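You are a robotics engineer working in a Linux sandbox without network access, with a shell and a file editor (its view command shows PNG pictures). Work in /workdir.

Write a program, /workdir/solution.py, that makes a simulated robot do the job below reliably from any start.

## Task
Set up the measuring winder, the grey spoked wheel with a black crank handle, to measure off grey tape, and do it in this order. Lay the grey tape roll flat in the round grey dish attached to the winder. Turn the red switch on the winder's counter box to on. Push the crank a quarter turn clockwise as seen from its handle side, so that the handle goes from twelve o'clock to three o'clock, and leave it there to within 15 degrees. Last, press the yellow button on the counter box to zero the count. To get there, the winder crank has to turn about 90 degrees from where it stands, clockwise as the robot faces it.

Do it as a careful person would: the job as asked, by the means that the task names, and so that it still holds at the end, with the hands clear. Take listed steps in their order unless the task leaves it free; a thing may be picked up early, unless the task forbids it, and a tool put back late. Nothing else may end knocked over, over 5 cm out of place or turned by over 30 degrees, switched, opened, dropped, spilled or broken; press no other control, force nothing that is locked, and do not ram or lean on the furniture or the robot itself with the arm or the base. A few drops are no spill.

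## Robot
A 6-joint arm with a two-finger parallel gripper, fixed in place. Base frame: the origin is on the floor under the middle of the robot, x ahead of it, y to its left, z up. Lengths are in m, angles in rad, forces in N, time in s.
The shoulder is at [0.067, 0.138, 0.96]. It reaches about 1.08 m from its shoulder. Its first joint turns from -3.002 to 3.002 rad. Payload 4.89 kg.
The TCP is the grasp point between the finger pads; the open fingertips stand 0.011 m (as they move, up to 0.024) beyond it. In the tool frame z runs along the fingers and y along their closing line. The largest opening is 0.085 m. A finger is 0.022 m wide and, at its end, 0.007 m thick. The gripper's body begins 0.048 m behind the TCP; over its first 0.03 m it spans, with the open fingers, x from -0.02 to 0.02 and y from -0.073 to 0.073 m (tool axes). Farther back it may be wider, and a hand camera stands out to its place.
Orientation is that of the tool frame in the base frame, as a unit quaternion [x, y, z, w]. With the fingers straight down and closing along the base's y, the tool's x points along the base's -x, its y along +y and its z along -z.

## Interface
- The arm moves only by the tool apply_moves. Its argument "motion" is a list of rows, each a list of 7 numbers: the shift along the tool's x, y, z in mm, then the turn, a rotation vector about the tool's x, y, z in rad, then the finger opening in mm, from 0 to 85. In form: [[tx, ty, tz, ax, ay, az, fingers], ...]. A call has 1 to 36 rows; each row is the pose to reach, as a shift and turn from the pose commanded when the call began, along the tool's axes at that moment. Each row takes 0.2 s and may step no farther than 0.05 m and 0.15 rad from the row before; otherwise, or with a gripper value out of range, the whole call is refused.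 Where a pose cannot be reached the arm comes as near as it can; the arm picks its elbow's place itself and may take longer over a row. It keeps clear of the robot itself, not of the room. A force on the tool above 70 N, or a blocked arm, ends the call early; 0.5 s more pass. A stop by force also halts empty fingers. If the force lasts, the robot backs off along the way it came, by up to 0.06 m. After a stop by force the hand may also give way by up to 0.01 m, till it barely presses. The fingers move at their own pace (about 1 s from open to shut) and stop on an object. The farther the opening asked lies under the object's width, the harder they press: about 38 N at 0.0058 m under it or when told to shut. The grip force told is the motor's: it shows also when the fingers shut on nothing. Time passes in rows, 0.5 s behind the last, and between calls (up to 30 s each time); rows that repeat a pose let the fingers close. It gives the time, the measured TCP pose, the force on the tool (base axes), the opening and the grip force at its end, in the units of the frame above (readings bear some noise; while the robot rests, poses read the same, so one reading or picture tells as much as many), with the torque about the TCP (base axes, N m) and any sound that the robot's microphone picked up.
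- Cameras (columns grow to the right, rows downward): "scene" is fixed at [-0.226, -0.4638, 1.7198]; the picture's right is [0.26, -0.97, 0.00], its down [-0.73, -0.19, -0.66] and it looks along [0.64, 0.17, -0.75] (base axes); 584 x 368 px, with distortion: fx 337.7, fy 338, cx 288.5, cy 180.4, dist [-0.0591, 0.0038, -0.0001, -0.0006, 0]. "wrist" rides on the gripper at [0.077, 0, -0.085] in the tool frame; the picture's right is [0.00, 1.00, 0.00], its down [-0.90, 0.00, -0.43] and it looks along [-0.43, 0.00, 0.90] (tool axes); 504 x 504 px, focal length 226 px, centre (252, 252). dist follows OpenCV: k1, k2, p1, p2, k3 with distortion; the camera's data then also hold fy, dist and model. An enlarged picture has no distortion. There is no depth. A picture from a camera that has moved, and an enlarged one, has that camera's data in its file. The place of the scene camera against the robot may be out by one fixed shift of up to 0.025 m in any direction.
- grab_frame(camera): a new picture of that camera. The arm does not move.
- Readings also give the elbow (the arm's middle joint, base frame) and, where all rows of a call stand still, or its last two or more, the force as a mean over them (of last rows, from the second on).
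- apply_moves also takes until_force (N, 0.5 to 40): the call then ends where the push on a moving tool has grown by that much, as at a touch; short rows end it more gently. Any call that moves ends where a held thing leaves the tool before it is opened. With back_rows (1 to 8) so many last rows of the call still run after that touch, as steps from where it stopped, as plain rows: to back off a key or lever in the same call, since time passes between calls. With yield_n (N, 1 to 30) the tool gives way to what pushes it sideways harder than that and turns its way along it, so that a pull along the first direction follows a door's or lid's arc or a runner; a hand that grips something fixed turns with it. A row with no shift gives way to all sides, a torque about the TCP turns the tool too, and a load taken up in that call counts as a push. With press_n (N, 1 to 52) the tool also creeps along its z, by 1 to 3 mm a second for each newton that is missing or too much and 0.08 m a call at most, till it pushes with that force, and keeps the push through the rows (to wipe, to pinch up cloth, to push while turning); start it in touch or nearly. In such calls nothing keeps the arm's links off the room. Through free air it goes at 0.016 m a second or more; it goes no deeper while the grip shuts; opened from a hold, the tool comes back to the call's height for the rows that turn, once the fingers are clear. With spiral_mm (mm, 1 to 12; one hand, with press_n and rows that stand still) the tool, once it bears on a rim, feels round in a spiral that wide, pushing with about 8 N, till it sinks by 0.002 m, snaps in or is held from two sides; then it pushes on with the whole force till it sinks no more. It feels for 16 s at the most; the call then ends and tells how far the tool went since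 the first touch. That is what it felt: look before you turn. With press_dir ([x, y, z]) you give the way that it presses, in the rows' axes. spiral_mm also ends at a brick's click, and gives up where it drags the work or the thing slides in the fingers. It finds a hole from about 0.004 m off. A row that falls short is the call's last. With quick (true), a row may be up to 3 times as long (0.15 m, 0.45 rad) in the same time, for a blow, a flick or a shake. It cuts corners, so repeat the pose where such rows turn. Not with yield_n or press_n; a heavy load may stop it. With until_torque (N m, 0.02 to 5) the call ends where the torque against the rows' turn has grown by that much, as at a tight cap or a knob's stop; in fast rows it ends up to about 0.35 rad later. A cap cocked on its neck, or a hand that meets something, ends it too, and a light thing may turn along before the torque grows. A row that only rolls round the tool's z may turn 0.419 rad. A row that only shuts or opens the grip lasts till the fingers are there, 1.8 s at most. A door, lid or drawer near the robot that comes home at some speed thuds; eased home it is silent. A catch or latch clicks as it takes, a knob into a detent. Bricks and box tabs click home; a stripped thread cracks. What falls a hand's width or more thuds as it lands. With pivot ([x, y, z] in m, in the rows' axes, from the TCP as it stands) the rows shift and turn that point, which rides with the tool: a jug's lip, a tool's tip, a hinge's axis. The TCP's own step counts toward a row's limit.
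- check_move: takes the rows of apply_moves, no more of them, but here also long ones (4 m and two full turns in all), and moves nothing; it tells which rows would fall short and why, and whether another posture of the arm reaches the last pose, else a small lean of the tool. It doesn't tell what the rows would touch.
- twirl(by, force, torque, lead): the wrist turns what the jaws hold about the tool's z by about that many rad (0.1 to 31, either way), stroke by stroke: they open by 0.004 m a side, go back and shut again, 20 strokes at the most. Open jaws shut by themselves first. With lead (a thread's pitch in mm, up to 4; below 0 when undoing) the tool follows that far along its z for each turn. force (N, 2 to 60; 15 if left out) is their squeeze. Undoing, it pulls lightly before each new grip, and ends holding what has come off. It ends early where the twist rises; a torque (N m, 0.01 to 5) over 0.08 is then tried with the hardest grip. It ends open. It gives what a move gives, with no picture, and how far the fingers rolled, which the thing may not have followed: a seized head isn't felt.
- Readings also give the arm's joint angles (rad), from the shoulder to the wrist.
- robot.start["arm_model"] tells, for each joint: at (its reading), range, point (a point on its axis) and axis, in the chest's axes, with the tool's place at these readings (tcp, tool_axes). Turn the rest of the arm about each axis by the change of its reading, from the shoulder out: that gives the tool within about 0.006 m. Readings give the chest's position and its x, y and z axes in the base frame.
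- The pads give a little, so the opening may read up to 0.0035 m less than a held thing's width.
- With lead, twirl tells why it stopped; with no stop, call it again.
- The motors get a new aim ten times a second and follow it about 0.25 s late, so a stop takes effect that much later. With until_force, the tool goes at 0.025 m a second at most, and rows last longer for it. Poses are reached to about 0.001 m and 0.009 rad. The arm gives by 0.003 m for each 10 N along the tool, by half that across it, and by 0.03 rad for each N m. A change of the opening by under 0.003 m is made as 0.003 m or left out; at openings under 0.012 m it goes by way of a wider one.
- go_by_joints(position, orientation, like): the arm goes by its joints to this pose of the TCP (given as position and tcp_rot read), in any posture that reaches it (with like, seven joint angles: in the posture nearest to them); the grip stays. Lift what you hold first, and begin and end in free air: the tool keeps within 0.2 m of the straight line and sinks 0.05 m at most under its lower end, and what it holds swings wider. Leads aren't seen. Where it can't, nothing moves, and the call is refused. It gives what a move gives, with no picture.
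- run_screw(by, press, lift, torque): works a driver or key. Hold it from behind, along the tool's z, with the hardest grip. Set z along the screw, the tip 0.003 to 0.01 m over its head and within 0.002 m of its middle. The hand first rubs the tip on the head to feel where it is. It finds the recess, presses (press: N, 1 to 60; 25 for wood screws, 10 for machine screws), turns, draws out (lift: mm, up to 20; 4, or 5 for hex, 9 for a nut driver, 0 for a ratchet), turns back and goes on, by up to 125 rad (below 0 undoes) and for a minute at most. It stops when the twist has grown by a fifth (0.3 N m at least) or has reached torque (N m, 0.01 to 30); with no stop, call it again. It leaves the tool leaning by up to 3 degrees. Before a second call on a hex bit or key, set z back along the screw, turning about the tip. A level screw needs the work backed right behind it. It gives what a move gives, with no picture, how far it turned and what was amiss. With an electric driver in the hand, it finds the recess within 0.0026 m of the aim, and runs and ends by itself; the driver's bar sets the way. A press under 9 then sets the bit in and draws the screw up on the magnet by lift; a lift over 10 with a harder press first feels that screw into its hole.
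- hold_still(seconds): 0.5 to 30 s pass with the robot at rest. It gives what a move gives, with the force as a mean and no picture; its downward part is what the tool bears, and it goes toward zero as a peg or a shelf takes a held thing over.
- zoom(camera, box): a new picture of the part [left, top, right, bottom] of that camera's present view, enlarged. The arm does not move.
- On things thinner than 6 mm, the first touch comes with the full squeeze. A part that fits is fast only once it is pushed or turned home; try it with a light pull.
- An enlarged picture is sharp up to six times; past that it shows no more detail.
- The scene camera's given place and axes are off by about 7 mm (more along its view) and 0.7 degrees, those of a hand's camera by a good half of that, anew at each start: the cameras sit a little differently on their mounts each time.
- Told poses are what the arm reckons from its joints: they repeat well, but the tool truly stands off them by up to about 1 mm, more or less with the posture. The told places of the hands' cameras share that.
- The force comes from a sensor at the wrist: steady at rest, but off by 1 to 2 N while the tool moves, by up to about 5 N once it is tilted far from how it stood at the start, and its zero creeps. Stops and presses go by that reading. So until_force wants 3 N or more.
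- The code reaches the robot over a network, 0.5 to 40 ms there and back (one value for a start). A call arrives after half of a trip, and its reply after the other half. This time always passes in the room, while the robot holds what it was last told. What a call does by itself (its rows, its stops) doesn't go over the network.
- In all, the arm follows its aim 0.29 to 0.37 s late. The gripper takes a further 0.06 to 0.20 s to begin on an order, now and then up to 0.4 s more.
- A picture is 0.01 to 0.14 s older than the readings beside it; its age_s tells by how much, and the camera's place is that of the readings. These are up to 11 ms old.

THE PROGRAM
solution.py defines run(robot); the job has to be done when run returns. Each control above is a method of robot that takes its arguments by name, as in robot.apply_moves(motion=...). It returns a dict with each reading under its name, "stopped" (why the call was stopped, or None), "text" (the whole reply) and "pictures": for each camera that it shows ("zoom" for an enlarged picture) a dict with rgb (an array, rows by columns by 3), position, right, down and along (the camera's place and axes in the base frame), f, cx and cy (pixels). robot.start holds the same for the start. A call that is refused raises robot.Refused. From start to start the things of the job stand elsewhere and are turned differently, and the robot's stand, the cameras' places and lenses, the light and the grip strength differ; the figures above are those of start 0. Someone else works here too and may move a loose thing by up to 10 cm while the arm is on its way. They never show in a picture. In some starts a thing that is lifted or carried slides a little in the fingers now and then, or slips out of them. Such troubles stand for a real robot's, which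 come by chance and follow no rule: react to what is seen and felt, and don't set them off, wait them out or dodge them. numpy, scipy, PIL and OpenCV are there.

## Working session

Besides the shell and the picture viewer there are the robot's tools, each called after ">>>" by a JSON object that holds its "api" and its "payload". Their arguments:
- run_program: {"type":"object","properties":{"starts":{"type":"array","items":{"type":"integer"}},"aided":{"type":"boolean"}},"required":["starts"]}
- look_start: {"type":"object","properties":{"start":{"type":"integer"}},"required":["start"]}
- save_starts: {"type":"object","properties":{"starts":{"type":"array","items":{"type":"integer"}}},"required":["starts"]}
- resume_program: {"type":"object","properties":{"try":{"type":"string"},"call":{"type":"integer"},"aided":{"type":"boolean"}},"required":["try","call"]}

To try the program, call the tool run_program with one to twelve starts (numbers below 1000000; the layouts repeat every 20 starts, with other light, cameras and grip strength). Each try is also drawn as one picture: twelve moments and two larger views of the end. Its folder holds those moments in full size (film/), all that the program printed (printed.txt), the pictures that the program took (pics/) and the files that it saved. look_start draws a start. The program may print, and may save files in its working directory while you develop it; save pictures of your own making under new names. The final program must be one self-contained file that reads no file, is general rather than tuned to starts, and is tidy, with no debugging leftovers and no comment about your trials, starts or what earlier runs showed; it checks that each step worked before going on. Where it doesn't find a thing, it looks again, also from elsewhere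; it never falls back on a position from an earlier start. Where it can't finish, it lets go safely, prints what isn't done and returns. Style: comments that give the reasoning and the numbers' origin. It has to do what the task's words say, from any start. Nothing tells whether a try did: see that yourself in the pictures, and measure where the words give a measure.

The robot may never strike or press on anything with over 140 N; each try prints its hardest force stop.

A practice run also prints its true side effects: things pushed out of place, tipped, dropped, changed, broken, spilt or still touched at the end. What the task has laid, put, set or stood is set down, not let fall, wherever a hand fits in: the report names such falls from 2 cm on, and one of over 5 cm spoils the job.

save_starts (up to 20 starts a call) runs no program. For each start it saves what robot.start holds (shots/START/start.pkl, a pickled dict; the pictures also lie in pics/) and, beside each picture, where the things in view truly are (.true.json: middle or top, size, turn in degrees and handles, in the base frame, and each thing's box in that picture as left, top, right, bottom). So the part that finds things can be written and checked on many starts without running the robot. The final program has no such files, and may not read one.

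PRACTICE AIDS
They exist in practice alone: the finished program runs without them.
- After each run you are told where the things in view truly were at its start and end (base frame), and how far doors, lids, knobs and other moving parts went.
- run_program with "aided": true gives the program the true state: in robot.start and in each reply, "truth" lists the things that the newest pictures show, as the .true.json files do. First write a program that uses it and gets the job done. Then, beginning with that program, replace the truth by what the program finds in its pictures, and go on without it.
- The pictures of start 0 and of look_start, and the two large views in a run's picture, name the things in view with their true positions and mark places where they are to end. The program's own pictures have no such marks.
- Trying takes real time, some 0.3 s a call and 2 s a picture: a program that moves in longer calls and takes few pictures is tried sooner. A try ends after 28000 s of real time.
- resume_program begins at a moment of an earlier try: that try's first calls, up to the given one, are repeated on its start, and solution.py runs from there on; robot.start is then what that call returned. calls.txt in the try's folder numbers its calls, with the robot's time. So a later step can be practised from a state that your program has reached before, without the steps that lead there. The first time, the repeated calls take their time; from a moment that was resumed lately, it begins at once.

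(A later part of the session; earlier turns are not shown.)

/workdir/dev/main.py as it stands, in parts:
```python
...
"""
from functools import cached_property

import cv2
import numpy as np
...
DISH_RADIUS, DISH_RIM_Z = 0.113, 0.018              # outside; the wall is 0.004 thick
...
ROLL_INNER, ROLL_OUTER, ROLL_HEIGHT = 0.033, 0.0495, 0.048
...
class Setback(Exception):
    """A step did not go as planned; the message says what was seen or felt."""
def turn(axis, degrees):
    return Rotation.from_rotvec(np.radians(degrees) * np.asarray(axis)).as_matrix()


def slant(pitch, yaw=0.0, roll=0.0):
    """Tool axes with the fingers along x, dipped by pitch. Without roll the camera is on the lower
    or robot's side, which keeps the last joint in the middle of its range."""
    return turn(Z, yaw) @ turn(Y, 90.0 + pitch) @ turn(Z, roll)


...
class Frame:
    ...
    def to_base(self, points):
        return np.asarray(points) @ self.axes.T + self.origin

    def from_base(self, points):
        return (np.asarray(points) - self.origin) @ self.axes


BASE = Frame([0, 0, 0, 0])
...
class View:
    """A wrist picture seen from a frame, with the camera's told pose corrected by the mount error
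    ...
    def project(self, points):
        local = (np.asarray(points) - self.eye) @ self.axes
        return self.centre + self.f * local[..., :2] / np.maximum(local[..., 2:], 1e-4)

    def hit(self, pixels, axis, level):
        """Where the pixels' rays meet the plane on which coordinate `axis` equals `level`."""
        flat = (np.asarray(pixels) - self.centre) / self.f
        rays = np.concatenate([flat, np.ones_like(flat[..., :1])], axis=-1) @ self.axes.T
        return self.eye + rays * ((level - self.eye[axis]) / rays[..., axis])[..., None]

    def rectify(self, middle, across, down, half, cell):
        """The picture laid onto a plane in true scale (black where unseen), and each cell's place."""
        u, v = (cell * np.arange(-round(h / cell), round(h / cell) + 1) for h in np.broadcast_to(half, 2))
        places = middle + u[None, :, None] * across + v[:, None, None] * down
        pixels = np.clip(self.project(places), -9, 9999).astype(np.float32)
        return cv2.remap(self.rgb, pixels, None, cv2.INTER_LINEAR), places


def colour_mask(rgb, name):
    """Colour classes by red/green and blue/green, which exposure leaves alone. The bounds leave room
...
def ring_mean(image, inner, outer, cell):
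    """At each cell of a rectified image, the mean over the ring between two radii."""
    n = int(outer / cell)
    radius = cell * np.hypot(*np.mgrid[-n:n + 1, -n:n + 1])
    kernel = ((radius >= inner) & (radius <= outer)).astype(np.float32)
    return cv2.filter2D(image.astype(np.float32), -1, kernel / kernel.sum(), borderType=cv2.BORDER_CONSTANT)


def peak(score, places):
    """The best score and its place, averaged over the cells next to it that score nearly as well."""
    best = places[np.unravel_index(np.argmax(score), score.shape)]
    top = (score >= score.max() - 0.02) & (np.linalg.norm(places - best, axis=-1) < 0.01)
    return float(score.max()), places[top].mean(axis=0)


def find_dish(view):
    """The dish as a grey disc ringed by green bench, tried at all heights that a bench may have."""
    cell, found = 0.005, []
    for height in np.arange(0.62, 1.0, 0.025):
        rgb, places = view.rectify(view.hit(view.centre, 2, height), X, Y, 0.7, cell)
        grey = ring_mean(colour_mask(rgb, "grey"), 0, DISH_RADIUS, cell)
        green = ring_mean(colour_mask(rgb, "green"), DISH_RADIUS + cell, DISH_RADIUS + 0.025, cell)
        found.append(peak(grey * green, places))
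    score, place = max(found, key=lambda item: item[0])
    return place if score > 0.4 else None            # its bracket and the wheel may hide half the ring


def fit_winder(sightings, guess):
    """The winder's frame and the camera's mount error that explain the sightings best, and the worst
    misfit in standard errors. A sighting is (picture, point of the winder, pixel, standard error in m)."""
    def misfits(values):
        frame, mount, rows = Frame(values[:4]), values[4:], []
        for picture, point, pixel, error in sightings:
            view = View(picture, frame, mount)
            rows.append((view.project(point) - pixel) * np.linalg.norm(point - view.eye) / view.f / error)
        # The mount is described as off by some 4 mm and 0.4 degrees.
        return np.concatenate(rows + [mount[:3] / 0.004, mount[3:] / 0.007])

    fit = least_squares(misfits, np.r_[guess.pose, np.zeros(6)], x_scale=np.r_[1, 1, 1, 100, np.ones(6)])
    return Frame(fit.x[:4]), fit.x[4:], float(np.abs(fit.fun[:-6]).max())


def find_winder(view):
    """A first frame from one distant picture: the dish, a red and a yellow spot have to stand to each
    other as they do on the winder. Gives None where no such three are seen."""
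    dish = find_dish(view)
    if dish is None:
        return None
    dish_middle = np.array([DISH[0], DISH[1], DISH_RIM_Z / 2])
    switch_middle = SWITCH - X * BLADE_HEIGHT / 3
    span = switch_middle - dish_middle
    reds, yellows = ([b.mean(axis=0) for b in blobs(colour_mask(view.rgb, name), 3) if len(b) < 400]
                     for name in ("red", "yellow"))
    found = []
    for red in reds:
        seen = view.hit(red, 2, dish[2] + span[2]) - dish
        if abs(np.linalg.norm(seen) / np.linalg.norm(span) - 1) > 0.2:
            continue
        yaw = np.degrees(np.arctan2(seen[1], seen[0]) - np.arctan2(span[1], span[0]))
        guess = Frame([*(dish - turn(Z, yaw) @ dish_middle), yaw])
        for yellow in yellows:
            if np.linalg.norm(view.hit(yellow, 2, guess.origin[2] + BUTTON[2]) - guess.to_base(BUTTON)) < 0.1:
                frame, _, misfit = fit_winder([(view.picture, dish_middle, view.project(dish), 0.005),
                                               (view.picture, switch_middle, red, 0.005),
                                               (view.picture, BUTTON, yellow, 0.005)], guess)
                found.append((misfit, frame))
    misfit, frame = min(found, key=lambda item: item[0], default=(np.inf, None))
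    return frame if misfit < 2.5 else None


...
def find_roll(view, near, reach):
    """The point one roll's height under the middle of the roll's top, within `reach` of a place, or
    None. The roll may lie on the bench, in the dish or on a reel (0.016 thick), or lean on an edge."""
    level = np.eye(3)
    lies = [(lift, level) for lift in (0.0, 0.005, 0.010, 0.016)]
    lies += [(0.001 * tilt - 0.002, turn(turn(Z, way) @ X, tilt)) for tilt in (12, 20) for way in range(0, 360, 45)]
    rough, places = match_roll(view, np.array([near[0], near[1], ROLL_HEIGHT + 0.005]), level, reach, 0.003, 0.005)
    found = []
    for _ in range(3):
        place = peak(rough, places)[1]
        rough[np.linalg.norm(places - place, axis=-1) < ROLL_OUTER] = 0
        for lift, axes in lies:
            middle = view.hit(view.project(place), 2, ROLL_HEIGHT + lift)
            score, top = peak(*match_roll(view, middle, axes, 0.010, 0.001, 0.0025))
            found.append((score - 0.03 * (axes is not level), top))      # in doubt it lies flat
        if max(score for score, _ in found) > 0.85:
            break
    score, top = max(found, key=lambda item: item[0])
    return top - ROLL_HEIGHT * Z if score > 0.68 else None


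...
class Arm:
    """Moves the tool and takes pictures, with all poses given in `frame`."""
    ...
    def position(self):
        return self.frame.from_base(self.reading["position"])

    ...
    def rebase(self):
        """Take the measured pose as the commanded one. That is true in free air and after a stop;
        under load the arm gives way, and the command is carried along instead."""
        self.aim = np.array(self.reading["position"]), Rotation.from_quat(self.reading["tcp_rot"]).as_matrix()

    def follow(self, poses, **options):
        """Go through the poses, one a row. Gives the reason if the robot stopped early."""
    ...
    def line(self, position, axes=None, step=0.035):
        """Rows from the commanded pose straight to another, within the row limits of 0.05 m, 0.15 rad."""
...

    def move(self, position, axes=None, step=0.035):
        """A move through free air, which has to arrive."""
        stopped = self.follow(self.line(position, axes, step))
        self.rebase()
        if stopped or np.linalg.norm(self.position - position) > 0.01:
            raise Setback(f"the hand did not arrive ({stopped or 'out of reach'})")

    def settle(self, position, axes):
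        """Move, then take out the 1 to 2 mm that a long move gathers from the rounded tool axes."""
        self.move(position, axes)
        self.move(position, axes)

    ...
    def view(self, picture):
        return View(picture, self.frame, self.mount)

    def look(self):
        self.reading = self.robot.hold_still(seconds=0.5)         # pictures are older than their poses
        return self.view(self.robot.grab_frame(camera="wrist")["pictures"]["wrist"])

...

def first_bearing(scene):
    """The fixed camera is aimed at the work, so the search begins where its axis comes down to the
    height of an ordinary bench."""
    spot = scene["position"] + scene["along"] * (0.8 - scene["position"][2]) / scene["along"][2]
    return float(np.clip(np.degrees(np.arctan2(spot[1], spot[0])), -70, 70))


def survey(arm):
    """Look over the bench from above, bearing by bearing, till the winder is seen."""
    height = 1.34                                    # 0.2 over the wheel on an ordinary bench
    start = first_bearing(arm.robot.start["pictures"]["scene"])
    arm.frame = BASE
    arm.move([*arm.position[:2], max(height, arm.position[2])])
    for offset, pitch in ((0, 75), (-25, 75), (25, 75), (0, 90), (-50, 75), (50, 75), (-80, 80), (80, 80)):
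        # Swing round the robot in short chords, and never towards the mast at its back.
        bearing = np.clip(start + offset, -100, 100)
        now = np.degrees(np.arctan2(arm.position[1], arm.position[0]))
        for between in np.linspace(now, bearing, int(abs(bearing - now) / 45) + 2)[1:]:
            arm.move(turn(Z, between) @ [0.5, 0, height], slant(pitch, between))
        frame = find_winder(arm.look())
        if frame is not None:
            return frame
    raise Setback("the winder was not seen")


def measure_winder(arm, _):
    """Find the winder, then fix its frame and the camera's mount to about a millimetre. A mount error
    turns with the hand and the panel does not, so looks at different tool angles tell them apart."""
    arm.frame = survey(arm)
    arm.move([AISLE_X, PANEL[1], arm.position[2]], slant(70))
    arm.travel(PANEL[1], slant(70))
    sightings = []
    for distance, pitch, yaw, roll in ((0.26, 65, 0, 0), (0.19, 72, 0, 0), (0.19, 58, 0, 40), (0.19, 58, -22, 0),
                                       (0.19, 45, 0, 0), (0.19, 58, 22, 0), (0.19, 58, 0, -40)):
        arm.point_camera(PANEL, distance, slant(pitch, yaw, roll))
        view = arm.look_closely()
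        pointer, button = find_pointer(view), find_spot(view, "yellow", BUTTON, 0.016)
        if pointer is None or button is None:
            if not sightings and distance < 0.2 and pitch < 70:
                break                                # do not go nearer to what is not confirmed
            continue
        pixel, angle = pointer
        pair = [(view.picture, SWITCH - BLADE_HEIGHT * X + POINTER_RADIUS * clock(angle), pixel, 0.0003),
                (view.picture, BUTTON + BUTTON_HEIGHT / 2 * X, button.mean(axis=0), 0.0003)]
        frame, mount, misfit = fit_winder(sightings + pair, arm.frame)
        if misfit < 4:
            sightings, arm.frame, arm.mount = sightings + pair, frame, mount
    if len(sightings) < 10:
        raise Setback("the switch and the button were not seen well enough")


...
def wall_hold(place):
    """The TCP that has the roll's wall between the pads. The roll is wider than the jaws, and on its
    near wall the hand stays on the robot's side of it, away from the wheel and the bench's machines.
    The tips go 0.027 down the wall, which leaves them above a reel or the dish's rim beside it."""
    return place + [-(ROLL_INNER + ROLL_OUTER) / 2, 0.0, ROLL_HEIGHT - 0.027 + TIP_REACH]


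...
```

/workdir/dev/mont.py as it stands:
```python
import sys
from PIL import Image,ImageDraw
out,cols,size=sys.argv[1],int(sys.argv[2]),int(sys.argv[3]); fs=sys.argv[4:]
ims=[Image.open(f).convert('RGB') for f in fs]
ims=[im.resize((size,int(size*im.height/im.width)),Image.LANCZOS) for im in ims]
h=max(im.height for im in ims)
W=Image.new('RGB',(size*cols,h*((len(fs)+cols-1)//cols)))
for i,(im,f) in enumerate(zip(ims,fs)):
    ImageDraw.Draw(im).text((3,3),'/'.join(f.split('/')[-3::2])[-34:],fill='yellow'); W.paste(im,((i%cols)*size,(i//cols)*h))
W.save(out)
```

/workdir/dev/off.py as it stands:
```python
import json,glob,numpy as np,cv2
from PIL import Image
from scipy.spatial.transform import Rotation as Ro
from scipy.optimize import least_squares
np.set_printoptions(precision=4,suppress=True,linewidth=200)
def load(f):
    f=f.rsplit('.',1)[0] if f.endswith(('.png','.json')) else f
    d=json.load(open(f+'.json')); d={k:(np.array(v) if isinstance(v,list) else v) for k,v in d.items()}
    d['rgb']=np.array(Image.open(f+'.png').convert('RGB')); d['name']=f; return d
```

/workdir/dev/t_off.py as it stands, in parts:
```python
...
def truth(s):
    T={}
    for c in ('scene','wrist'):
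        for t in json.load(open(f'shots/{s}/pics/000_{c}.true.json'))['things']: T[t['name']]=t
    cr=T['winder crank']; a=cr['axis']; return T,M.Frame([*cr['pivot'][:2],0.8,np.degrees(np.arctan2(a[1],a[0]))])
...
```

>>> {"api": "run_program", "payload": {"starts": [6], "aided": true}}

```text
start 6: the program crashed; ended at 7 s after 111 calls; force stops 0; side effects: none; picture: runs/014_start6/film.png
truly, at the start (base frame, m): tape roll middle [0.221, -0.745, 0.824], turned -85.0 degrees; pay-off dish top [0.47, -0.746, 0.805], turned -135.0 degrees; measuring winder power switch middle [0.737, -0.348, 0.85], turned to 0.0 degrees (shut 0.0, open 70.0); winder crank middle [0.619, -0.52, 1.024], turned to 0.0 degrees (shut 0.0, open 360.0); tape reel middle [0.247, -0.489, 0.808], turned -135.0 degrees
truly, at the end (base frame, m): tape roll middle [0.221, -0.745, 0.824], turned -85.0 degrees; pay-off dish top [0.47, -0.746, 0.805], turned -135.0 degrees; measuring winder power switch middle [0.737, -0.348, 0.85], turned to 0.0 degrees (shut 0.0, open 70.0); winder crank middle [0.619, -0.52, 1.024], turned to 0.0 degrees (shut 0.0, open 360.0); zero button middle [0.816, -0.279, 0.83], slid to -0.0 (shut 0.0, open 0.004); wiping cloth middle [0.567, -0.145, 0.801], its own corners [[0.563, -0.04, 0.801], [0.468, -0.167, 0.801], [0.568, -0.247, 0.801], [0.663, -0.12, 0.801]], 100% lying open
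truly, parts that move: measuring winder power switch turns from 0 (shut) to 70 (open) degrees: 0 at the start, 0 to 0 on the way, 0 at the end; winder crank turns from 0 (shut) to 360 (open) degrees: 0 at the start, 0 to 0 on the way, 0 at the end; zero button slides from 0 (shut) to 4 (open) mm: -0 at the start, -0 to -0 on the way, -0 at the end
5, 0.824], 'size': [0.1, 0.095, 0.048], 'yaw': -85.0, 'tilt': 0, 'foot_top_z': [0.8, 0.848]}, {'name': 'pay-off dish', 'top': [0.47, -0.746, 0.805], 'size': [0.196, 0.196], 'yaw': -135.0}, {'name': 'measuring winder power switch', 'centre': [0.737, -0.348, 0.85], 'handles': [[0.733, -0.344, 0.85]], 'moves': 'turns', 'axis': [0.71, -0.71, 0.0], 'pivot': [0.746, -0.357, 0.85], 'now': 0.0, 'shut_open': [0.0, 70.0]}, {'name': 'winder crank', 'centre': [0.619, -0.52, 1.024], 'handles': [[0.566, -0.467, 1.09]], 'moves': 'turns', 'axis': [0.71, -0.71, 0.0], 'pivot': [0.615, -0.516, 1.02], 'now': 0.0, 'shut_open': [0.0, 360.0]}, {'name': 'wiping cloth', 'centre': [0.567, -0.145, 0.801], 'corners': [[0.468, -0.167, 0.801], [0.568, -0.247, 0.801], [0.663, -0.12, 0.801], [0.563, -0.04, 0.801]], 'top_z': 0.802, 'own_corners': [[0.563, -0.04, 0.801], [0.468, -0.167, 0.801], [0.568, -0.247, 0.801], [0.663, -0.12, 0.801]], 'lies_open': 1.0}], 'pictures': {}}
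{'stopped': None, 'text': 'every row is in reach', 'every row is in reach': '', 'truth': [{'name': 'tape roll', 'centre': [0.221, -0.745, 0.824], 'size': [0.1, 0.095, 0.048], 'yaw': -85.0, 'tilt': 0, 'foot_top_z': [0.8, 0.848]}, {'name': 'pay-off dish', 'top': [0.47, -0.746, 0.805], 'size': [0.196, 0.196], 'yaw': -135.0}, {'name': 'measuring winder power switch', 'centre': [0.737, -0.348, 0.85], 'handles': [[0.733, -0.344, 0.85]], 'moves': 'turns', 'axis': [0.71, -0.71, 0.0], 'pivot': [0.746, -0.357, 0.85], 'now': 0.0, 'shut_open': [0.0, 70.0]}, {'name': 'winder crank', 'centre': [0.619, -0.52, 1.024], 'handles': [[0.566, -0.467, 1.09]], 'moves': 'turns', 'axis': [0.71, -0.71, 0.0], 'pivot': [0.615, -0.516, 1.02], 'now': 0.0, 'shut_open': [0.0, 360.0]}, {'name': 'wiping cloth', 'centre': [0.567, -0.145, 0.801], 'corners': [[0.468, -0.167, 0.801], [0.568, -0.247, 0.801], [0.663, -0.12, 0.801], [0.563, -0.04, 0.801]], 'top_z': 0.802, 'own_corners': [[0.563, -0.04, 0.801], [0.468, -0.167, 0.801], [0.568, -0.247, 0.801], [0.663, -0.12, 0.801]], 'lies_open': 1.0}], 'pictures': {}}
1.1 0.4  B  B  B  B  .  .  .  .  . 
1.1 0.5  B  B  .  .  .  .  .  .  . 
1.1 0.6  B  B  .  .  .  .  .  .  . 
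1.2 0.4  B  B  B  B  .  .  .  .  . 
1.2 0.5  B  B  .  .  .  .  .  .  . 
1.2 0.6  B  B  .  .  .  .  .  .  . 
1.28 0.4  B  B  B  B  B  B  B  .  . 
1.28 0.5  B  B  B  B  .  .  .  .  . 
1.28 0.6  B  B  .  .  .  .  .  .  . 
1.34 0.4  B  B  B  B  B  B  B  .  . 
1.34 0.5  B  B  B  B  .  .  .  .  . 
1.34 0.6  B  B  B  .  .  .  .  .  . 
probe only
```

View /tmp/m.png

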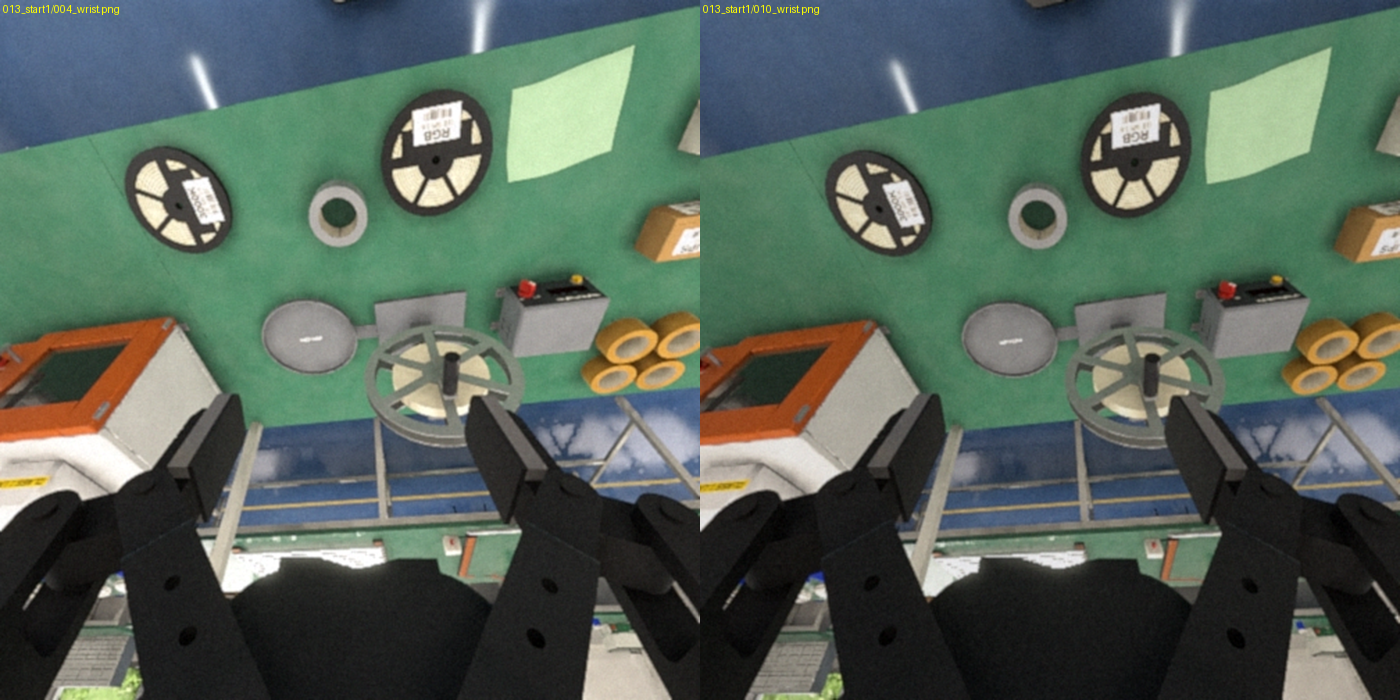

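```bash
cd /workdir && cat > /tmp/t.py <<'EOF'
import sys; sys.path.insert(0,'/workdir/dev')
from off import *
from main import *
import main as M
p=load(f'/workdir/runs/013_start1/pics/004_wrist'); v=M.View(p,M.BASE,np.zeros(6))
cell=.005
for height in np.arange(0.62, 1.0, 0.025):
    rgb, places = v.rectify(v.hit(v.centre, 2, height), X, Y, 0.7, cell)
    grey = ring_mean(colour_mask(rgb, "grey"), 0, DISH_RADIUS, cell)
    green = ring_mean(colour_mask(rgb, "green"), DISH_RADIUS + cell, DISH_RADIUS + 0.025, cell)
    print(round(height,3),peak(grey * green, places))
im=p['rgb'].copy(); a=im.copy(); a[colour_mask(v.rgb,'grey')]=(255,0,255); a[colour_mask(v.rgb,'green')]=(0,255,0)
Image.fromarray(np.hstack([im,a])).resize((1500,750)).save('/tmp/m.png')
for n,pt in (('dish',(225,232)),('reel',(110,120)),('bench',(150,200)),('roll',(243,172))): print(n,v.rgb[pt[1]-2:pt[1]+3,pt[0]-2:pt[0]+3].mean((0,1)))
EOF
python3 /tmp/t.py; cat dev/t_off.py
```

```text
0.62 (0.8220893740653992, array([ 0.0391, -0.7418,  0.62  ]))
0.645 (0.9381048679351807, array([ 0.0441, -0.7294,  0.645 ]))
0.67 (0.8890965580940247, array([ 0.0497, -0.7164,  0.67  ]))
0.695 (0.8286604285240173, array([ 0.0533, -0.708 ,  0.695 ]))
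0.72 (0.7750778794288635, array([ 0.0591, -0.6972,  0.72  ]))
0.745 (0.7127725481987, array([ 0.0666, -0.6899,  0.745 ]))
0.77 (0.6623052954673767, array([ 0.0735, -0.6819,  0.77  ]))
0.795 (0.7531055212020874, array([ 0.4386, -0.7861,  0.795 ]))
0.82 (0.9183374643325806, array([ 0.4307, -0.766 ,  0.82  ]))
0.845 (0.9100250005722046, array([ 0.4216, -0.7478,  0.845 ]))
0.87 (0.8380255699157715, array([ 0.4124, -0.7234,  0.87  ]))
0.895 (0.7697935104370117, array([ 0.3982, -0.701 ,  0.895 ]))
0.92 (0.6962016820907593, array([ 0.3834, -0.6837,  0.92  ]))
0.945 (0.6249182820320129, array([ 0.3672, -0.6663,  0.945 ]))
0.97 (0.5593245029449463, array([ 0.3551, -0.6533,  0.97  ]))
0.995 (0.5063969492912292, array([ 0.3999, -0.6115,  0.995 ]))
dish [156.24 153.52 150.4 ]
reel [239.  228.4 197.2]
bench [ 93.52 148.04 113.16]
roll [174.44 168.   158.72]
import sys,pickle,json,time; sys.path.insert(0,'dev')
from off import *
import main as M
def truth(s):
    T={}
    for c in ('scene','wrist'):
        for t in json.load(open(f'shots/{s}/pics/000_{c}.true.json'))['things']: T[t['name']]=t
    cr=T['winder crank']; a=cr['axis']; return T,M.Frame([*cr['pivot'][:2],0.8,np.degrees(np.arctan2(a[1],a[0]))])
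if __name__=='__main__':
  for s in range(0,40):
    p=pickle.load(open(f'shots/{s}/start.pkl','rb'))['pictures']['wrist']; T,F=truth(s)
    t=time.time(); v=M.View(p,M.BASE,np.zeros(6)); f=M.find_winder(v); t1=time.time()
    v=M.View(p,F,np.zeros(6)); sc,pl=M.match_roll(v,np.array([-0.2,-0.26,0.052]),0.45,0.003,0.005); r=M.find_roll(v,[-0.2,-0.26],0.45)
    tr=F.from_base(T['tape roll']['centre'])-[0,0,0.024]
    print(s,None if f is None else (f.pose-F.pose).round(3),'roll',round(sc,2),None if r is None else (r-tr).round(3),v.project(tr).round(),round(t1-t,1),round(time.time()-t1,1))
```

View /tmp/m.png

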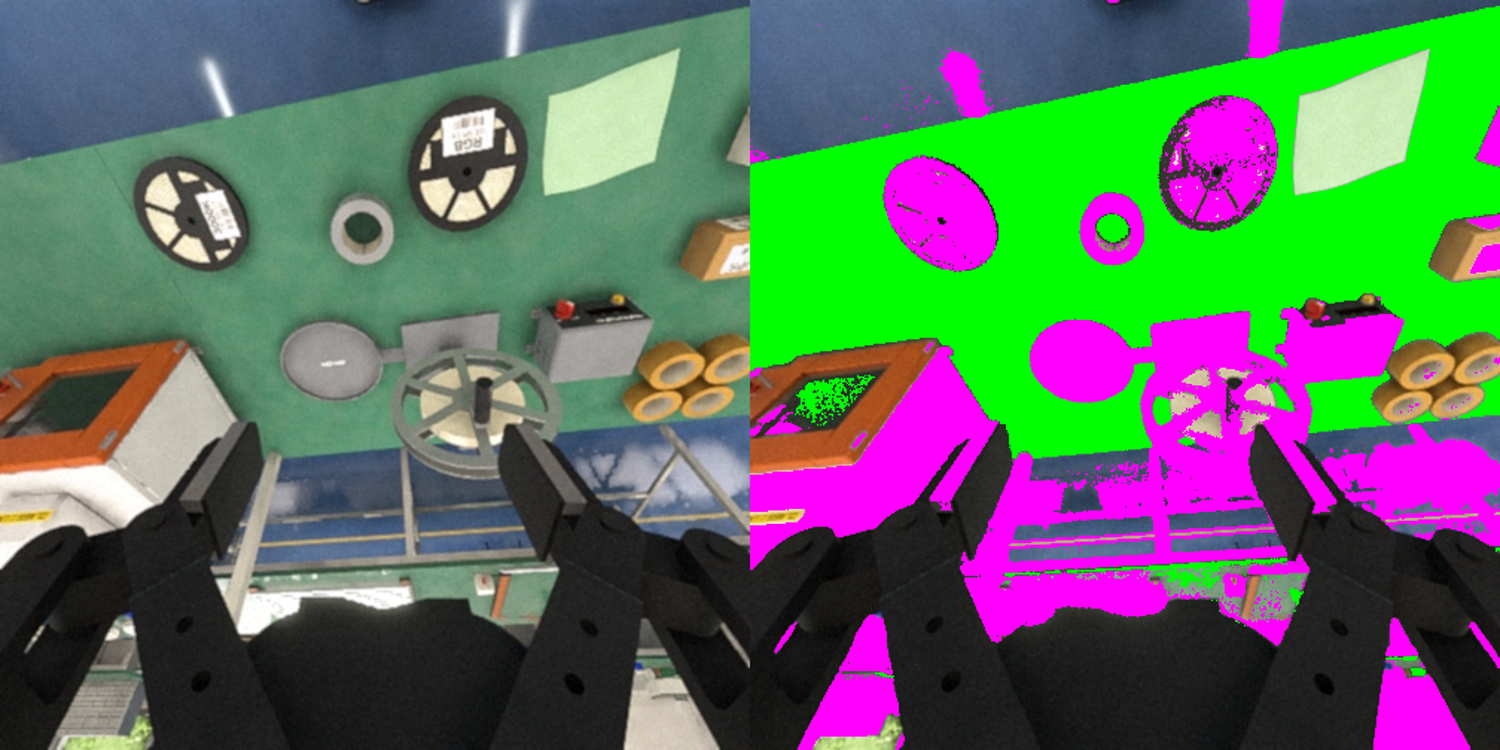

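```bash
cd /workdir && python3 - <<'EOF'
s=open('dev/main.py').read()
old=s[s.index('def find_dish(view):'):s.index('def fit_winder(')]
new='''def find_dishes(view):
    """The three places that look most like the dish, an evenly grey disc ringed by green bench. Its
    size in the picture tells its height, so all heights that a bench may have are tried."""
    cell, found, dishes = 0.005, [], []
    for height in np.arange(0.62, 1.0, 0.025):
        rgb, places = view.rectify(view.hit(view.centre, 2, height), X, Y, 0.7, cell)
        grey = ring_mean(colour_mask(rgb, "grey"), 0, DISH_RADIUS, cell)
        green = ring_mean(colour_mask(rgb, "green"), DISH_RADIUS + cell, DISH_RADIUS + 0.025, cell)
        # The tone's variance is about 0.01 over the dish, and 0.3 over a black and white reel.
        tone = np.log(rgb.mean(axis=2) + 10)
        variance = ring_mean(tone ** 2, 0, DISH_RADIUS, cell) - ring_mean(tone, 0, DISH_RADIUS, cell) ** 2
        found += peaks(grey * green * np.exp(-variance / 0.3), places, DISH_RADIUS, 3)
    for score, place in sorted(found, key=lambda item: -item[0]):
        again = any(np.linalg.norm(view.hit(view.project(place), 2, dish[2]) - dish) < DISH_RADIUS for dish in dishes)
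        if score > 0.4 and not again:                # its bracket and the wheel may hide half the ring
            dishes.append(place)
    return dishes[:3]


'''
s=s.replace(old,new)
s=s.replace('''    return float(score.max()), places[top].mean(axis=0)

''','''    return float(score.max()), places[top].mean(axis=0)


def peaks(score, places, apart, count):
    """So many peaks, best first and at least that far apart."""
    found = []
    for _ in range(count):
        found.append(peak(score, places))
        score = np.where(np.linalg.norm(places - found[-1][1], axis=-1) < apart, -1, score)
    return found

''')
s=s.replace('''    dish = find_dish(view)
    if dish is None:
        return None
    dish_middle''','''    dish_middle''')
s=s.replace('''    for red in reds:
        seen =''','''    for dish, red in product(find_dishes(view), reds):
        seen =''')
s=s.replace('''from functools import cached_property
''','''from functools import cached_property
from itertools import product
''')
s=s.replace('''    for _ in range(3):
        place = peak(rough, places)[1]
        rough[np.linalg.norm(places - place, axis=-1) < ROLL_OUTER] = 0
        for lift''','''    for _, place in peaks(rough, places, ROLL_OUTER, 3):
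        for lift''')

old=s[s.index('def first_bearing(scene):'):s.index('def measure_winder(')]
new='''def first_bearing(scene):
    """The fixed camera is aimed at the work, so the search begins where its axis comes down to the
    height of an ordinary bench."""
    spot = scene["position"] + scene["along"] * (0.8 - scene["position"][2]) / scene["along"][2]
    return float(np.degrees(np.arctan2(spot[1], spot[0])))


def survey(arm):
    """Look over the bench from above, bearing by bearing, till the winder is seen."""
    radius, height = 0.52, 1.32                      # 0.18 over the wheel on an ordinary bench
    start = np.clip(first_bearing(arm.robot.start["pictures"]["scene"]), -50, 50)
    arm.frame = BASE
    for offset, pitch in ((0, 75), (25, 75), (-25, 75), (0, 90), (-50, 80), (50, 75), (90, 80)):
        # The robot's mast stands at its right rear and its head is at the height of the raised wrist.
        # So the hand swings out before it rises, and past 45 degrees to the right only the tool turns.
        now = np.degrees(np.arctan2(arm.position[1], arm.position[0]))
        bearing = np.clip(start + offset, -45, 90)
        for between in np.linspace(now, bearing, int(abs(bearing - now) / 45) + 2)[1:]:
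            arm.approach(turn(Z, between) @ [radius, 0, arm.position[2]])
        arm.approach(turn(Z, bearing) @ [radius, 0, height], slant(pitch, start + offset))
        frame = find_winder(arm.look())
        if frame is not None:
            return frame
    raise Setback("the winder was not seen")


'''
s=s.replace(old,new)
old=s[s.index('    def move(self, position'):s.index('    def settle(')]
new='''    def approach(self, position, axes=None, step=0.035):
        """Go through free air as near to a pose as the arm can, which is enough for a look."""
        stopped = self.follow(self.line(position, axes, step))
        self.rebase()
        if stopped:
            raise Setback(f"the hand was stopped ({stopped})")

    def move(self, position, axes=None, step=0.035):
        """A move through free air, which has to arrive."""
        self.approach(position, axes, step)
        if np.linalg.norm(self.position - position) > 0.01:
            raise Setback("a pose was out of the arm's reach")

'''
s=s.replace(old,new)
open('dev/main.py','w').write(s)
EOF
cat > dev/t_find.py <<'EOF'
import sys,pickle,json,time,glob; sys.path.insert(0,'dev')
from off import *
from t_off import truth
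import main as M
from multiprocessing import Pool
cv2.setNumThreads(1)
def job(a):
    s,f,gain=a
    p=load(f); T,F=truth(s)
    p['rgb']=np.clip(p['rgb']*np.array(gain),0,255).astype(np.uint8)
    v=M.View(p,M.BASE,np.zeros(6)); t=time.time(); fr=M.find_winder(v)
    return s,f[-28:],gain,None if fr is None else (fr.pose-F.pose).round(3),round(time.time()-t,1)
if __name__=='__main__':
    J=[]
    for d in sorted(glob.glob('runs/01[0-9]_start*')):
        fs=sorted(glob.glob(d+'/pics/*_wrist.png'))
        if len(fs)>2:
            for g in ((1,1,1),(0.65,0.65,0.65),(1.3,1.3,1.3),(1.07,1,0.93),(0.93,1,1.07)): J.append((int(d.split('start')[1])%20,fs[1],g))
    with Pool(4) as P:
        for r in P.map(job,J): print(*r)
EOF
nproc; python3 dev/t_find.py
```

```text
2
14 0_start14/pics/006_wrist.png (1, 1, 1) [-0.003 -0.005  0.001 -0.156] 1.3
14 0_start14/pics/006_wrist.png (0.65, 0.65, 0.65) [-0.003 -0.005  0.001 -0.152] 1.3
14 0_start14/pics/006_wrist.png (1.3, 1.3, 1.3) [-0.002 -0.005  0.001 -0.158] 1.3
14 0_start14/pics/006_wrist.png (1.07, 1, 0.93) [-0.004 -0.006  0.004 -0.021] 1.4
14 0_start14/pics/006_wrist.png (0.93, 1, 1.07) [-0.002 -0.005  0.001 -0.254] 1.3
4 10_start4/pics/004_wrist.png (1, 1, 1) [ 0.005 -0.007  0.001 -0.081] 1.3
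4 10_start4/pics/004_wrist.png (0.65, 0.65, 0.65) [ 0.005 -0.007  0.002 -0.045] 1.3
4 10_start4/pics/004_wrist.png (1.3, 1.3, 1.3) [ 0.005 -0.007  0.001 -0.079] 1.3
4 10_start4/pics/004_wrist.png (1.07, 1, 0.93) [ 0.005 -0.007  0.002 -0.002] 1.3
4 10_start4/pics/004_wrist.png (0.93, 1, 1.07) [ 0.005 -0.007  0.001 -0.067] 1.3
4 11_start4/pics/004_wrist.png (1, 1, 1) [ 0.005 -0.007  0.002  0.048] 1.3
4 11_start4/pics/004_wrist.png (0.65, 0.65, 0.65) [ 0.005 -0.007  0.002  0.064] 1.3
4 11_start4/pics/004_wrist.png (1.3, 1.3, 1.3) [ 0.005 -0.007  0.002  0.049] 1.3
4 11_start4/pics/004_wrist.png (1.07, 1, 0.93) [ 0.005 -0.007  0.002  0.117] 1.3
4 11_start4/pics/004_wrist.png (0.93, 1, 1.07) [ 0.005 -0.007  0.001  0.041] 1.3
4 12_start4/pics/004_wrist.png (1, 1, 1) [ 0.006 -0.007  0.001  0.022] 1.4
4 12_start4/pics/004_wrist.png (0.65, 0.65, 0.65) [ 0.005 -0.007  0.002  0.065] 1.4
4 12_start4/pics/004_wrist.png (1.3, 1.3, 1.3) [ 0.006 -0.006  0.001  0.019] 1.4
4 12_start4/pics/004_wrist.png (1.07, 1, 0.93) [ 0.005 -0.007  0.002  0.102] 1.5
4 12_start4/pics/004_wrist.png (0.93, 1, 1.07) [ 0.005 -0.007  0.002  0.028] 1.4
0 13_start0/pics/004_wrist.png (1, 1, 1) [ 0.008 -0.01   0.003  0.542] 1.4
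0 13_start0/pics/004_wrist.png (0.65, 0.65, 0.65) [ 0.008 -0.009  0.003  0.546] 1.4
0 13_start0/pics/004_wrist.png (1.3, 1.3, 1.3) [ 0.008 -0.01   0.003  0.542] 1.5
0 13_start0/pics/004_wrist.png (1.07, 1, 0.93) [ 0.005 -0.008  0.006  0.318] 1.4
0 13_start0/pics/004_wrist.png (0.93, 1, 1.07) [ 0.006 -0.009  0.003  0.195] 1.4
1 13_start1/pics/004_wrist.png (1, 1, 1) [ 0.002  0.004 -0.001 -0.199] 1.4
1 13_start1/pics/004_wrist.png (0.65, 0.65, 0.65) [ 0.002  0.004 -0.001 -0.198] 1.1
1 13_start1/pics/004_wrist.png (1.3, 1.3, 1.3) [ 0.002  0.004 -0.001 -0.209] 1.3
1 13_start1/pics/004_wrist.png (1.07, 1, 0.93) [ 0.002  0.005 -0.001 -0.396] 1.1
1 13_start1/pics/004_wrist.png (0.93, 1, 1.07) [ 0.003  0.004 -0.003 -0.514] 1.2
10 3_start10/pics/004_wrist.png (1, 1, 1) [ 0.     0.001  0.01  -0.266] 1.5
10 3_start10/pics/004_wrist.png (0.65, 0.65, 0.65) [ 0.     0.001  0.01  -0.272] 1.4
10 3_start10/pics/004_wrist.png (1.3, 1.3, 1.3) [ 0.     0.001  0.01  -0.278] 1.3
10 3_start10/pics/004_wrist.png (1.07, 1, 0.93) [0.003 0.001 0.007 0.064] 1.3
10 3_start10/pics/004_wrist.png (0.93, 1, 1.07) [ 0.001  0.002  0.008 -0.467] 1.2
2 13_start2/pics/004_wrist.png (1, 1, 1) None 1.3
2 13_start2/pics/004_wrist.png (0.65, 0.65, 0.65) None 1.3
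2 13_start2/pics/004_wrist.png (1.3, 1.3, 1.3) None 1.3
2 13_start2/pics/004_wrist.png (1.07, 1, 0.93) None 1.3
2 13_start2/pics/004_wrist.png (0.93, 1, 1.07) None 1.3
3 13_start3/pics/004_wrist.png (1, 1, 1) [ 0.006  0.006 -0.006  0.287] 1.3
3 13_start3/pics/004_wrist.png (0.65, 0.65, 0.65) [ 0.005  0.006 -0.006  0.333] 1.2
3 13_start3/pics/004_wrist.png (1.3, 1.3, 1.3) [ 0.006  0.006 -0.006  0.287] 1.1
3 13_start3/pics/004_wrist.png (1.07, 1, 0.93) [ 0.005  0.006 -0.006  0.392] 1.2
3 13_start3/pics/004_wrist.png (0.93, 1, 1.07) [ 0.006  0.007 -0.007  0.01 ] 1.3
7 13_start7/pics/004_wrist.png (1, 1, 1) [ 0.004 -0.005 -0.002  0.441] 1.3
7 13_start7/pics/004_wrist.png (0.65, 0.65, 0.65) [ 0.004 -0.005 -0.001  0.454] 1.2
7 13_start7/pics/004_wrist.png (1.3, 1.3, 1.3) [ 0.004 -0.005 -0.002  0.44 ] 1.3
7 13_start7/pics/004_wrist.png (1.07, 1, 0.93) [ 0.004 -0.005 -0.001  0.478] 0.9
7 13_start7/pics/004_wrist.png (0.93, 1, 1.07) [ 0.002 -0.005 -0.     0.157] 0.6
8 13_start8/pics/004_wrist.png (1, 1, 1) [ 0.004 -0.007  0.005  0.324] 0.7
8 13_start8/pics/004_wrist.png (0.65, 0.65, 0.65) [ 0.001 -0.005  0.008 -0.183] 0.7
8 13_start8/pics/004_wrist.png (1.3, 1.3, 1.3) [ 0.004 -0.007  0.005  0.315] 0.8
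8 13_start8/pics/004_wrist.png (1.07, 1, 0.93) [ 0.004 -0.008  0.005  0.307] 0.7
8 13_start8/pics/004_wrist.png (0.93, 1, 1.07) [ 0.001 -0.005  0.008 -0.204] 0.7
```

```bash
cd /workdir && head -12 runs/013_start2/log.txt | cut -c1-140; python3 dev/mont.py /tmp/m.png 3 500 $(ls runs/013_start2/pics/*_wrist.png | sed -n 2,3p) $(ls runs/013_start0/pics/*_wrist.png | sed -n 3,6p); grep -n find_roll runs/013_start0/log.txt
```

```text
1 apply 0.9 [ 316.7 -352.7 1339.6] F [-0.2 -0.4 -0.3] M [0.05 0. 0. ] w 0.0851 0.0
2 apply 3.2 [ 473.5 -159.2 1340.5] F [-0.6 -0.6 -0.5] M [ 0.07 -0.09 0.04] w 0.0851 0.0
3 hold_ 4.2 [ 473.9 -159.2 1340.4] F [-0.9 -0.8 -0.3] M [ 0.1 -0.12 0.05] w 0.0851 0.0
>> find_winder None
5 apply 6.8 [ 362.8 -344.7 1340.2] F [-0.3 0.3 -0.5] M [-0.06 -0.03 0.01] w 0.0851 0.0
6 hold_ 7.8 [ 362.9 -344.5 1340.2] F [-0.1 0.6 -0.4] M [-0.09 0. 0. ] w 0.0851 0.1
>> fit_winder (([ 0.5476, -0.4395, 0.8036, -45.3366]), ([-0. , 0. , -0. , -0. , 0.0001, 0.0001]), 0.19)
>> find_winder [ 0.5476 -0.4395 0.8036 -45.3366]
8 apply 11.0 [-198.4 258. 536.3] F [-0.1 -0.5 -0.1] M [ 0.05 -0.02 0.04] w 0.0851 0.2
9 apply 13.1 [-200. 258.3 299.5] F [ 0. -0.1 0.1] M [-0.01 0.01 0.04] w 0.0851 0.1
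10 apply 14.7 [-84.8 257.5 200.1] F [-0.6 -0.5 -0.2] M [ 0.03 -0.08 0.06] w 0.0851 0.1
11 hold_ 15.8 [-85.2 257.6 200.2] F [-0.7 -0.4 0. ] M [ 0.01 -0.06 0.05] w 0.0851 0.3
41:>> find_roll (([-0.2473, -0.3097, 0.005 ]), ([ 0.1508, -0.4904, 0.8046]))
46:>> find_roll (([-0.2469, -0.3112, -0. ]), ([ 0.1501, -0.4918, 0.7996]))
50:>> find_roll None
56:>> find_roll (([-0.199 , -0.2279, 0.005 ]), ([ 0.2428, -0.4667, 0.8046]))
61:>> find_roll (([-0.1973, -0.2283, -0. ]), ([ 0.2437, -0.4682, 0.7996]))
65:>> find_roll (([-0.198 , -0.2284, -0. ]), ([ 0.2431, -0.4677, 0.7996]))
78:>> find_roll (([ 0.0583, -0.267 , 0.01 ]), ([ 0.3973, -0.676 , 0.8096]))
```

View /tmp/m.png

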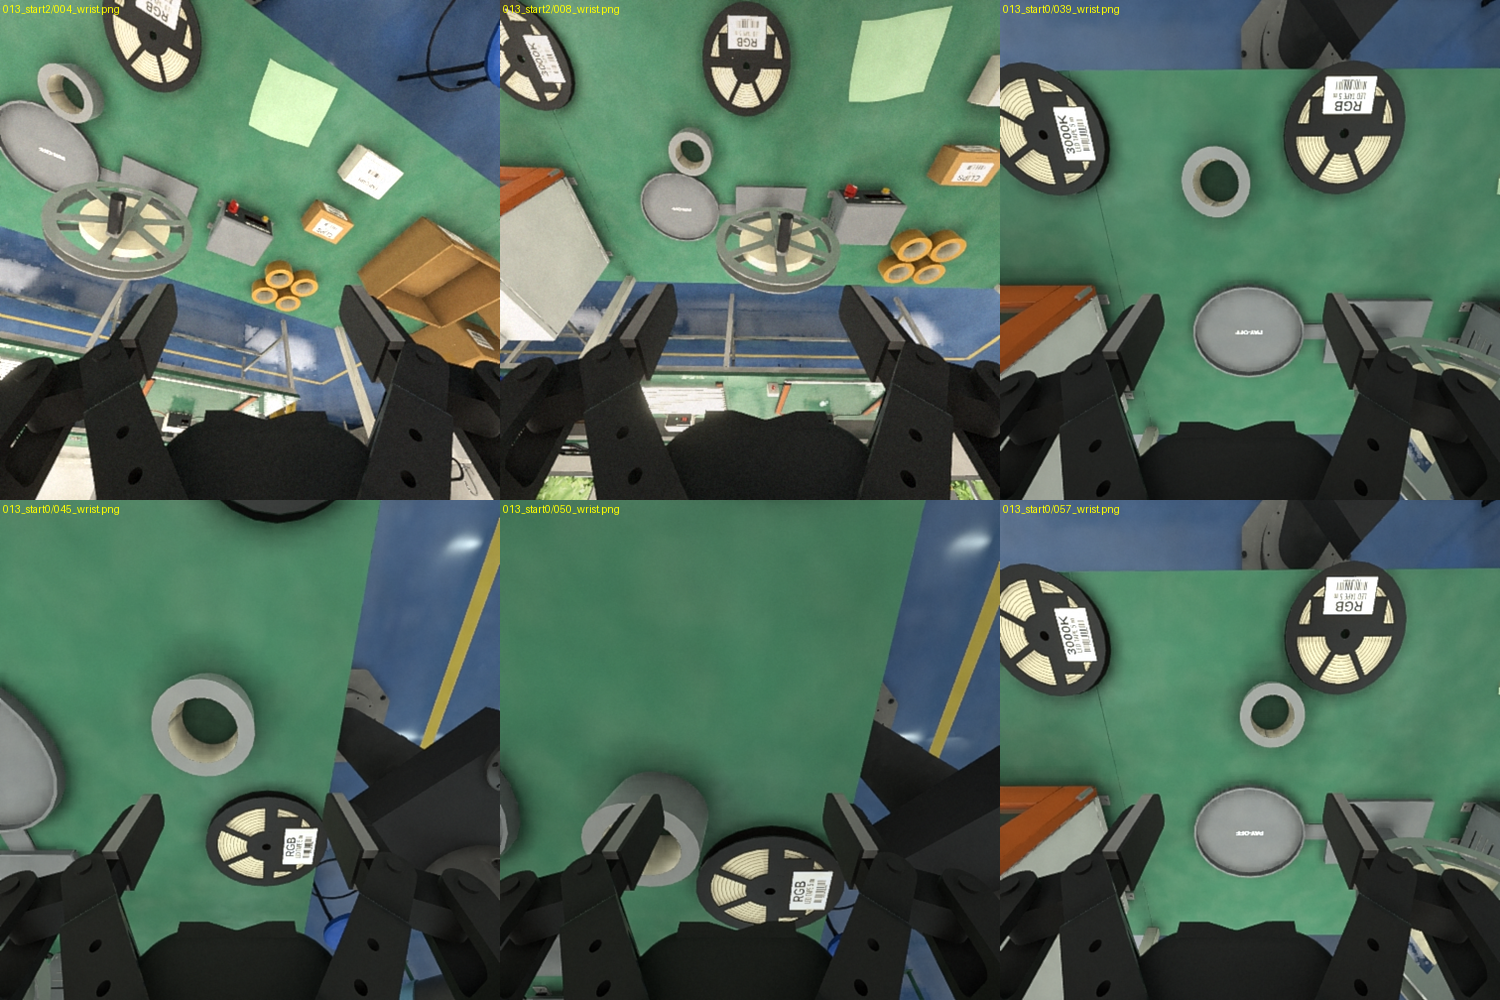

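```bash
cd /workdir && cat > /tmp/t.py <<'EOF'
import sys; sys.path.insert(0,'/workdir/dev')
from off import *
from t_off import truth
from main import *
def j1(p):
    r=p[:2]-[0.06,0]; return np.degrees(np.arctan2(r[1],r[0])-np.arcsin(0.133/np.linalg.norm(r)))
for s in range(20):
    T,F=truth(s); r=F.from_base(T['tape roll']['centre'])
    js=[]
    for a in range(0,360,15):
        q=r+0.1*turn(Z,a)@X
        if q[0]>-0.36: js.append(j1(F.to_base(wall_hold(q))))
    reels=[F.from_base(t['centre'])[:2].round(3) for c in ('scene','wrist') for t in json.load(open(f'shots/{s}/pics/000_{c}.true.json'))['things'] if 'reel' in t['name']]
    print(s,F.pose.round(3),r[:2].round(3),'j1',round(j1(F.to_base(wall_hold(r)))),round(min(js)),np.unique(np.array(reels),axis=0).tolist() if reels else '')
EOF
python3 /tmp/t.py
cat dev/main.py > solution.py && cat >> solution.py <<'EOF'

def run(robot):
    arm=Arm(robot)
    arm.move([0.3,-0.45,1.2],slant(90,-45))
    def chk(p,a):
        s,sa=arm.aim
        r=robot.check_move(motion=[[*(1000*(np.array(p)-s)@sa).tolist(),*Rotation.from_matrix(sa.T@a).as_rotvec().tolist(),85]])
        return r
    print(chk([0.14,-0.455,1.34],slant(90,0))['text'])
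    for z in (0.845,0.97,1.1):
      for y in (-0.45,-0.55,-0.65,-0.75):
        row=''
        for x in np.arange(-0.2,0.06,0.025):
            t=chk([x,y,z],slant(90,-135))['text']
            row+=' . ' if 'every row is in reach' in t else (' B ' if 'body' in t else ' x ')
        print(z,y,row)
    raise SystemExit('probe only')
EOF
```

```text
0 [  0.544  -0.445   0.8   -45.   ] [-0.245 -0.31 ] j1 -99 -112 
1 [  0.58   -0.552   0.8   -45.   ] [-0.226 -0.141] j1 -78 -90 
2 [  0.544  -0.445   0.8   -45.   ] [-0.112 -0.205] j1 -79 -90 
3 [  0.58   -0.552   0.8   -45.   ] [-0.151 -0.259] j1 -84 -93 [[-0.281, 0.022]]
4 [0.75 0.02 0.8  0.  ] [-0.338 -0.445] j1 -68 -72 [[-0.28, -0.163]]
5 [  0.509  -0.481   0.8   -45.   ] [-0.215 -0.407] j1 -105 -115 
6 [  0.615  -0.516   0.8   -45.   ] [-0.117 -0.441] j1 -90 -98 [[-0.279, -0.241]]
7 [  0.544  -0.516   0.8   -45.   ] [-0.155 -0.363] j1 -94 -103 [[-0.279, -0.165]]
8 [  0.544  -0.445   0.8   -45.   ] [-0.087 -0.402] j1 -92 -101 
9 [  0.544  -0.445   0.8   -45.   ] [-0.247 -0.463] j1 -108 -119 
10 [  0.509  -0.481   0.8   -45.   ] [-0.218 -0.372] j1 -103 -114 
11 [  0.544  -0.445   0.8   -45.   ] [-0.159 -0.138] j1 -75 -88 
12 [  0.615  -0.516   0.8   -45.   ] [-0.349 -0.4  ] j1 -105 -110 
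13 [  0.58   -0.481   0.8   -45.   ] [-0.028 -0.427] j1 -87 -95 
14 [  0.58  -0.41   0.8  -45.  ] [-0.207 -0.241] j1 -84 -99 
15 [  0.544  -0.516   0.8   -45.   ] [-0.357 -0.25 ] j1 -105 -111 
16 [  0.544  -0.445   0.8   -45.   ] [-0.252 -0.315] j1 -100 -113 
17 [  0.509  -0.481   0.8   -45.   ] [-0.312 -0.196] j1 -101 -112 
18 [  0.509  -0.481   0.8   -45.   ] [-0.237 -0.279] j1 -99 -112 [[-0.177, -0.12]]
19 [  0.58   -0.481   0.8   -45.   ] [-0.342 -0.241] j1 -98 -106 
```

>>> {"api": "run_program", "payload": {"starts": [9], "aided": true}}

```text
start 9: the program crashed; ended at 4 s after 134 calls; force stops 0; side effects: none; picture: runs/015_start9/film.png
truly, at the start (base frame, m): tape roll middle [0.042, -0.598, 0.824], turned 24.0 degrees; pay-off dish top [0.4, -0.675, 0.805], turned -135.0 degrees; measuring winder power switch middle [0.666, -0.277, 0.85], turned to 0.0 degrees (shut 0.0, open 70.0); winder crank middle [0.548, -0.449, 1.024], turned to 0.0 degrees (shut 0.0, open 360.0)
truly, at the end (base frame, m): tape roll middle [0.042, -0.598, 0.824], turned 24.0 degrees; pay-off dish top [0.4, -0.675, 0.805], turned -135.0 degrees; measuring winder power switch middle [0.666, -0.277, 0.85], turned to 0.0 degrees (shut 0.0, open 70.0); winder crank middle [0.548, -0.449, 1.024], turned to 0.0 degrees (shut 0.0, open 360.0); zero button middle [0.745, -0.208, 0.83], slid to -0.0 (shut 0.0, open 0.004); tape reel middle [0.197, -0.397, 0.808], turned -135.0 degrees
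truly, parts that move: measuring winder power switch turns from 0 (shut) to 70 (open) degrees: 0 at the start, 0 to 0 on the way, 0 at the end; winder crank turns from 0 (shut) to 360 (open) degrees: 0 at the start, 0 to 0 on the way, 0 at the end; zero button slides from 0 (shut) to 4 (open) mm: -0 at the start, -0 to -0 on the way, -0 at the end
would fall short: row 1 (row 1: the arm would meet the robot's body; short by 0.034 m and 0.122 rad; no clear posture reaches the last pose from here; it does with the tool turned by [-0.192, 0.192, 0.0] rad about the base axes)
0.845 -0.45  B  B  B  B  B  B  B  B  .  .  . 
0.845 -0.55  B  B  B  B  B  B  B  B  B  .  . 
0.845 -0.65  B  B  B  B  B  B  .  .  .  .  . 
0.845 -0.75  B  .  .  .  .  .  .  .  .  .  . 
0.97 -0.45  B  B  B  B  B  B  B  B  B  .  . 
0.97 -0.55  B  B  B  B  B  B  B  .  .  .  . 
0.97 -0.65  B  B  B  B  B  B  B  .  .  .  . 
0.97 -0.75  B  B  B  .  .  .  .  .  .  .  . 
1.1 -0.45  B  B  B  B  B  B  B  B  B  B  . 
1.1 -0.55  B  B  B  B  B  B  B  .  .  .  . 
1.1 -0.65  B  B  B  B  B  B  B  B  .  .  . 
1.1 -0.75  B  B  B  .  .  .  .  .  .  .  . 
probe only
```

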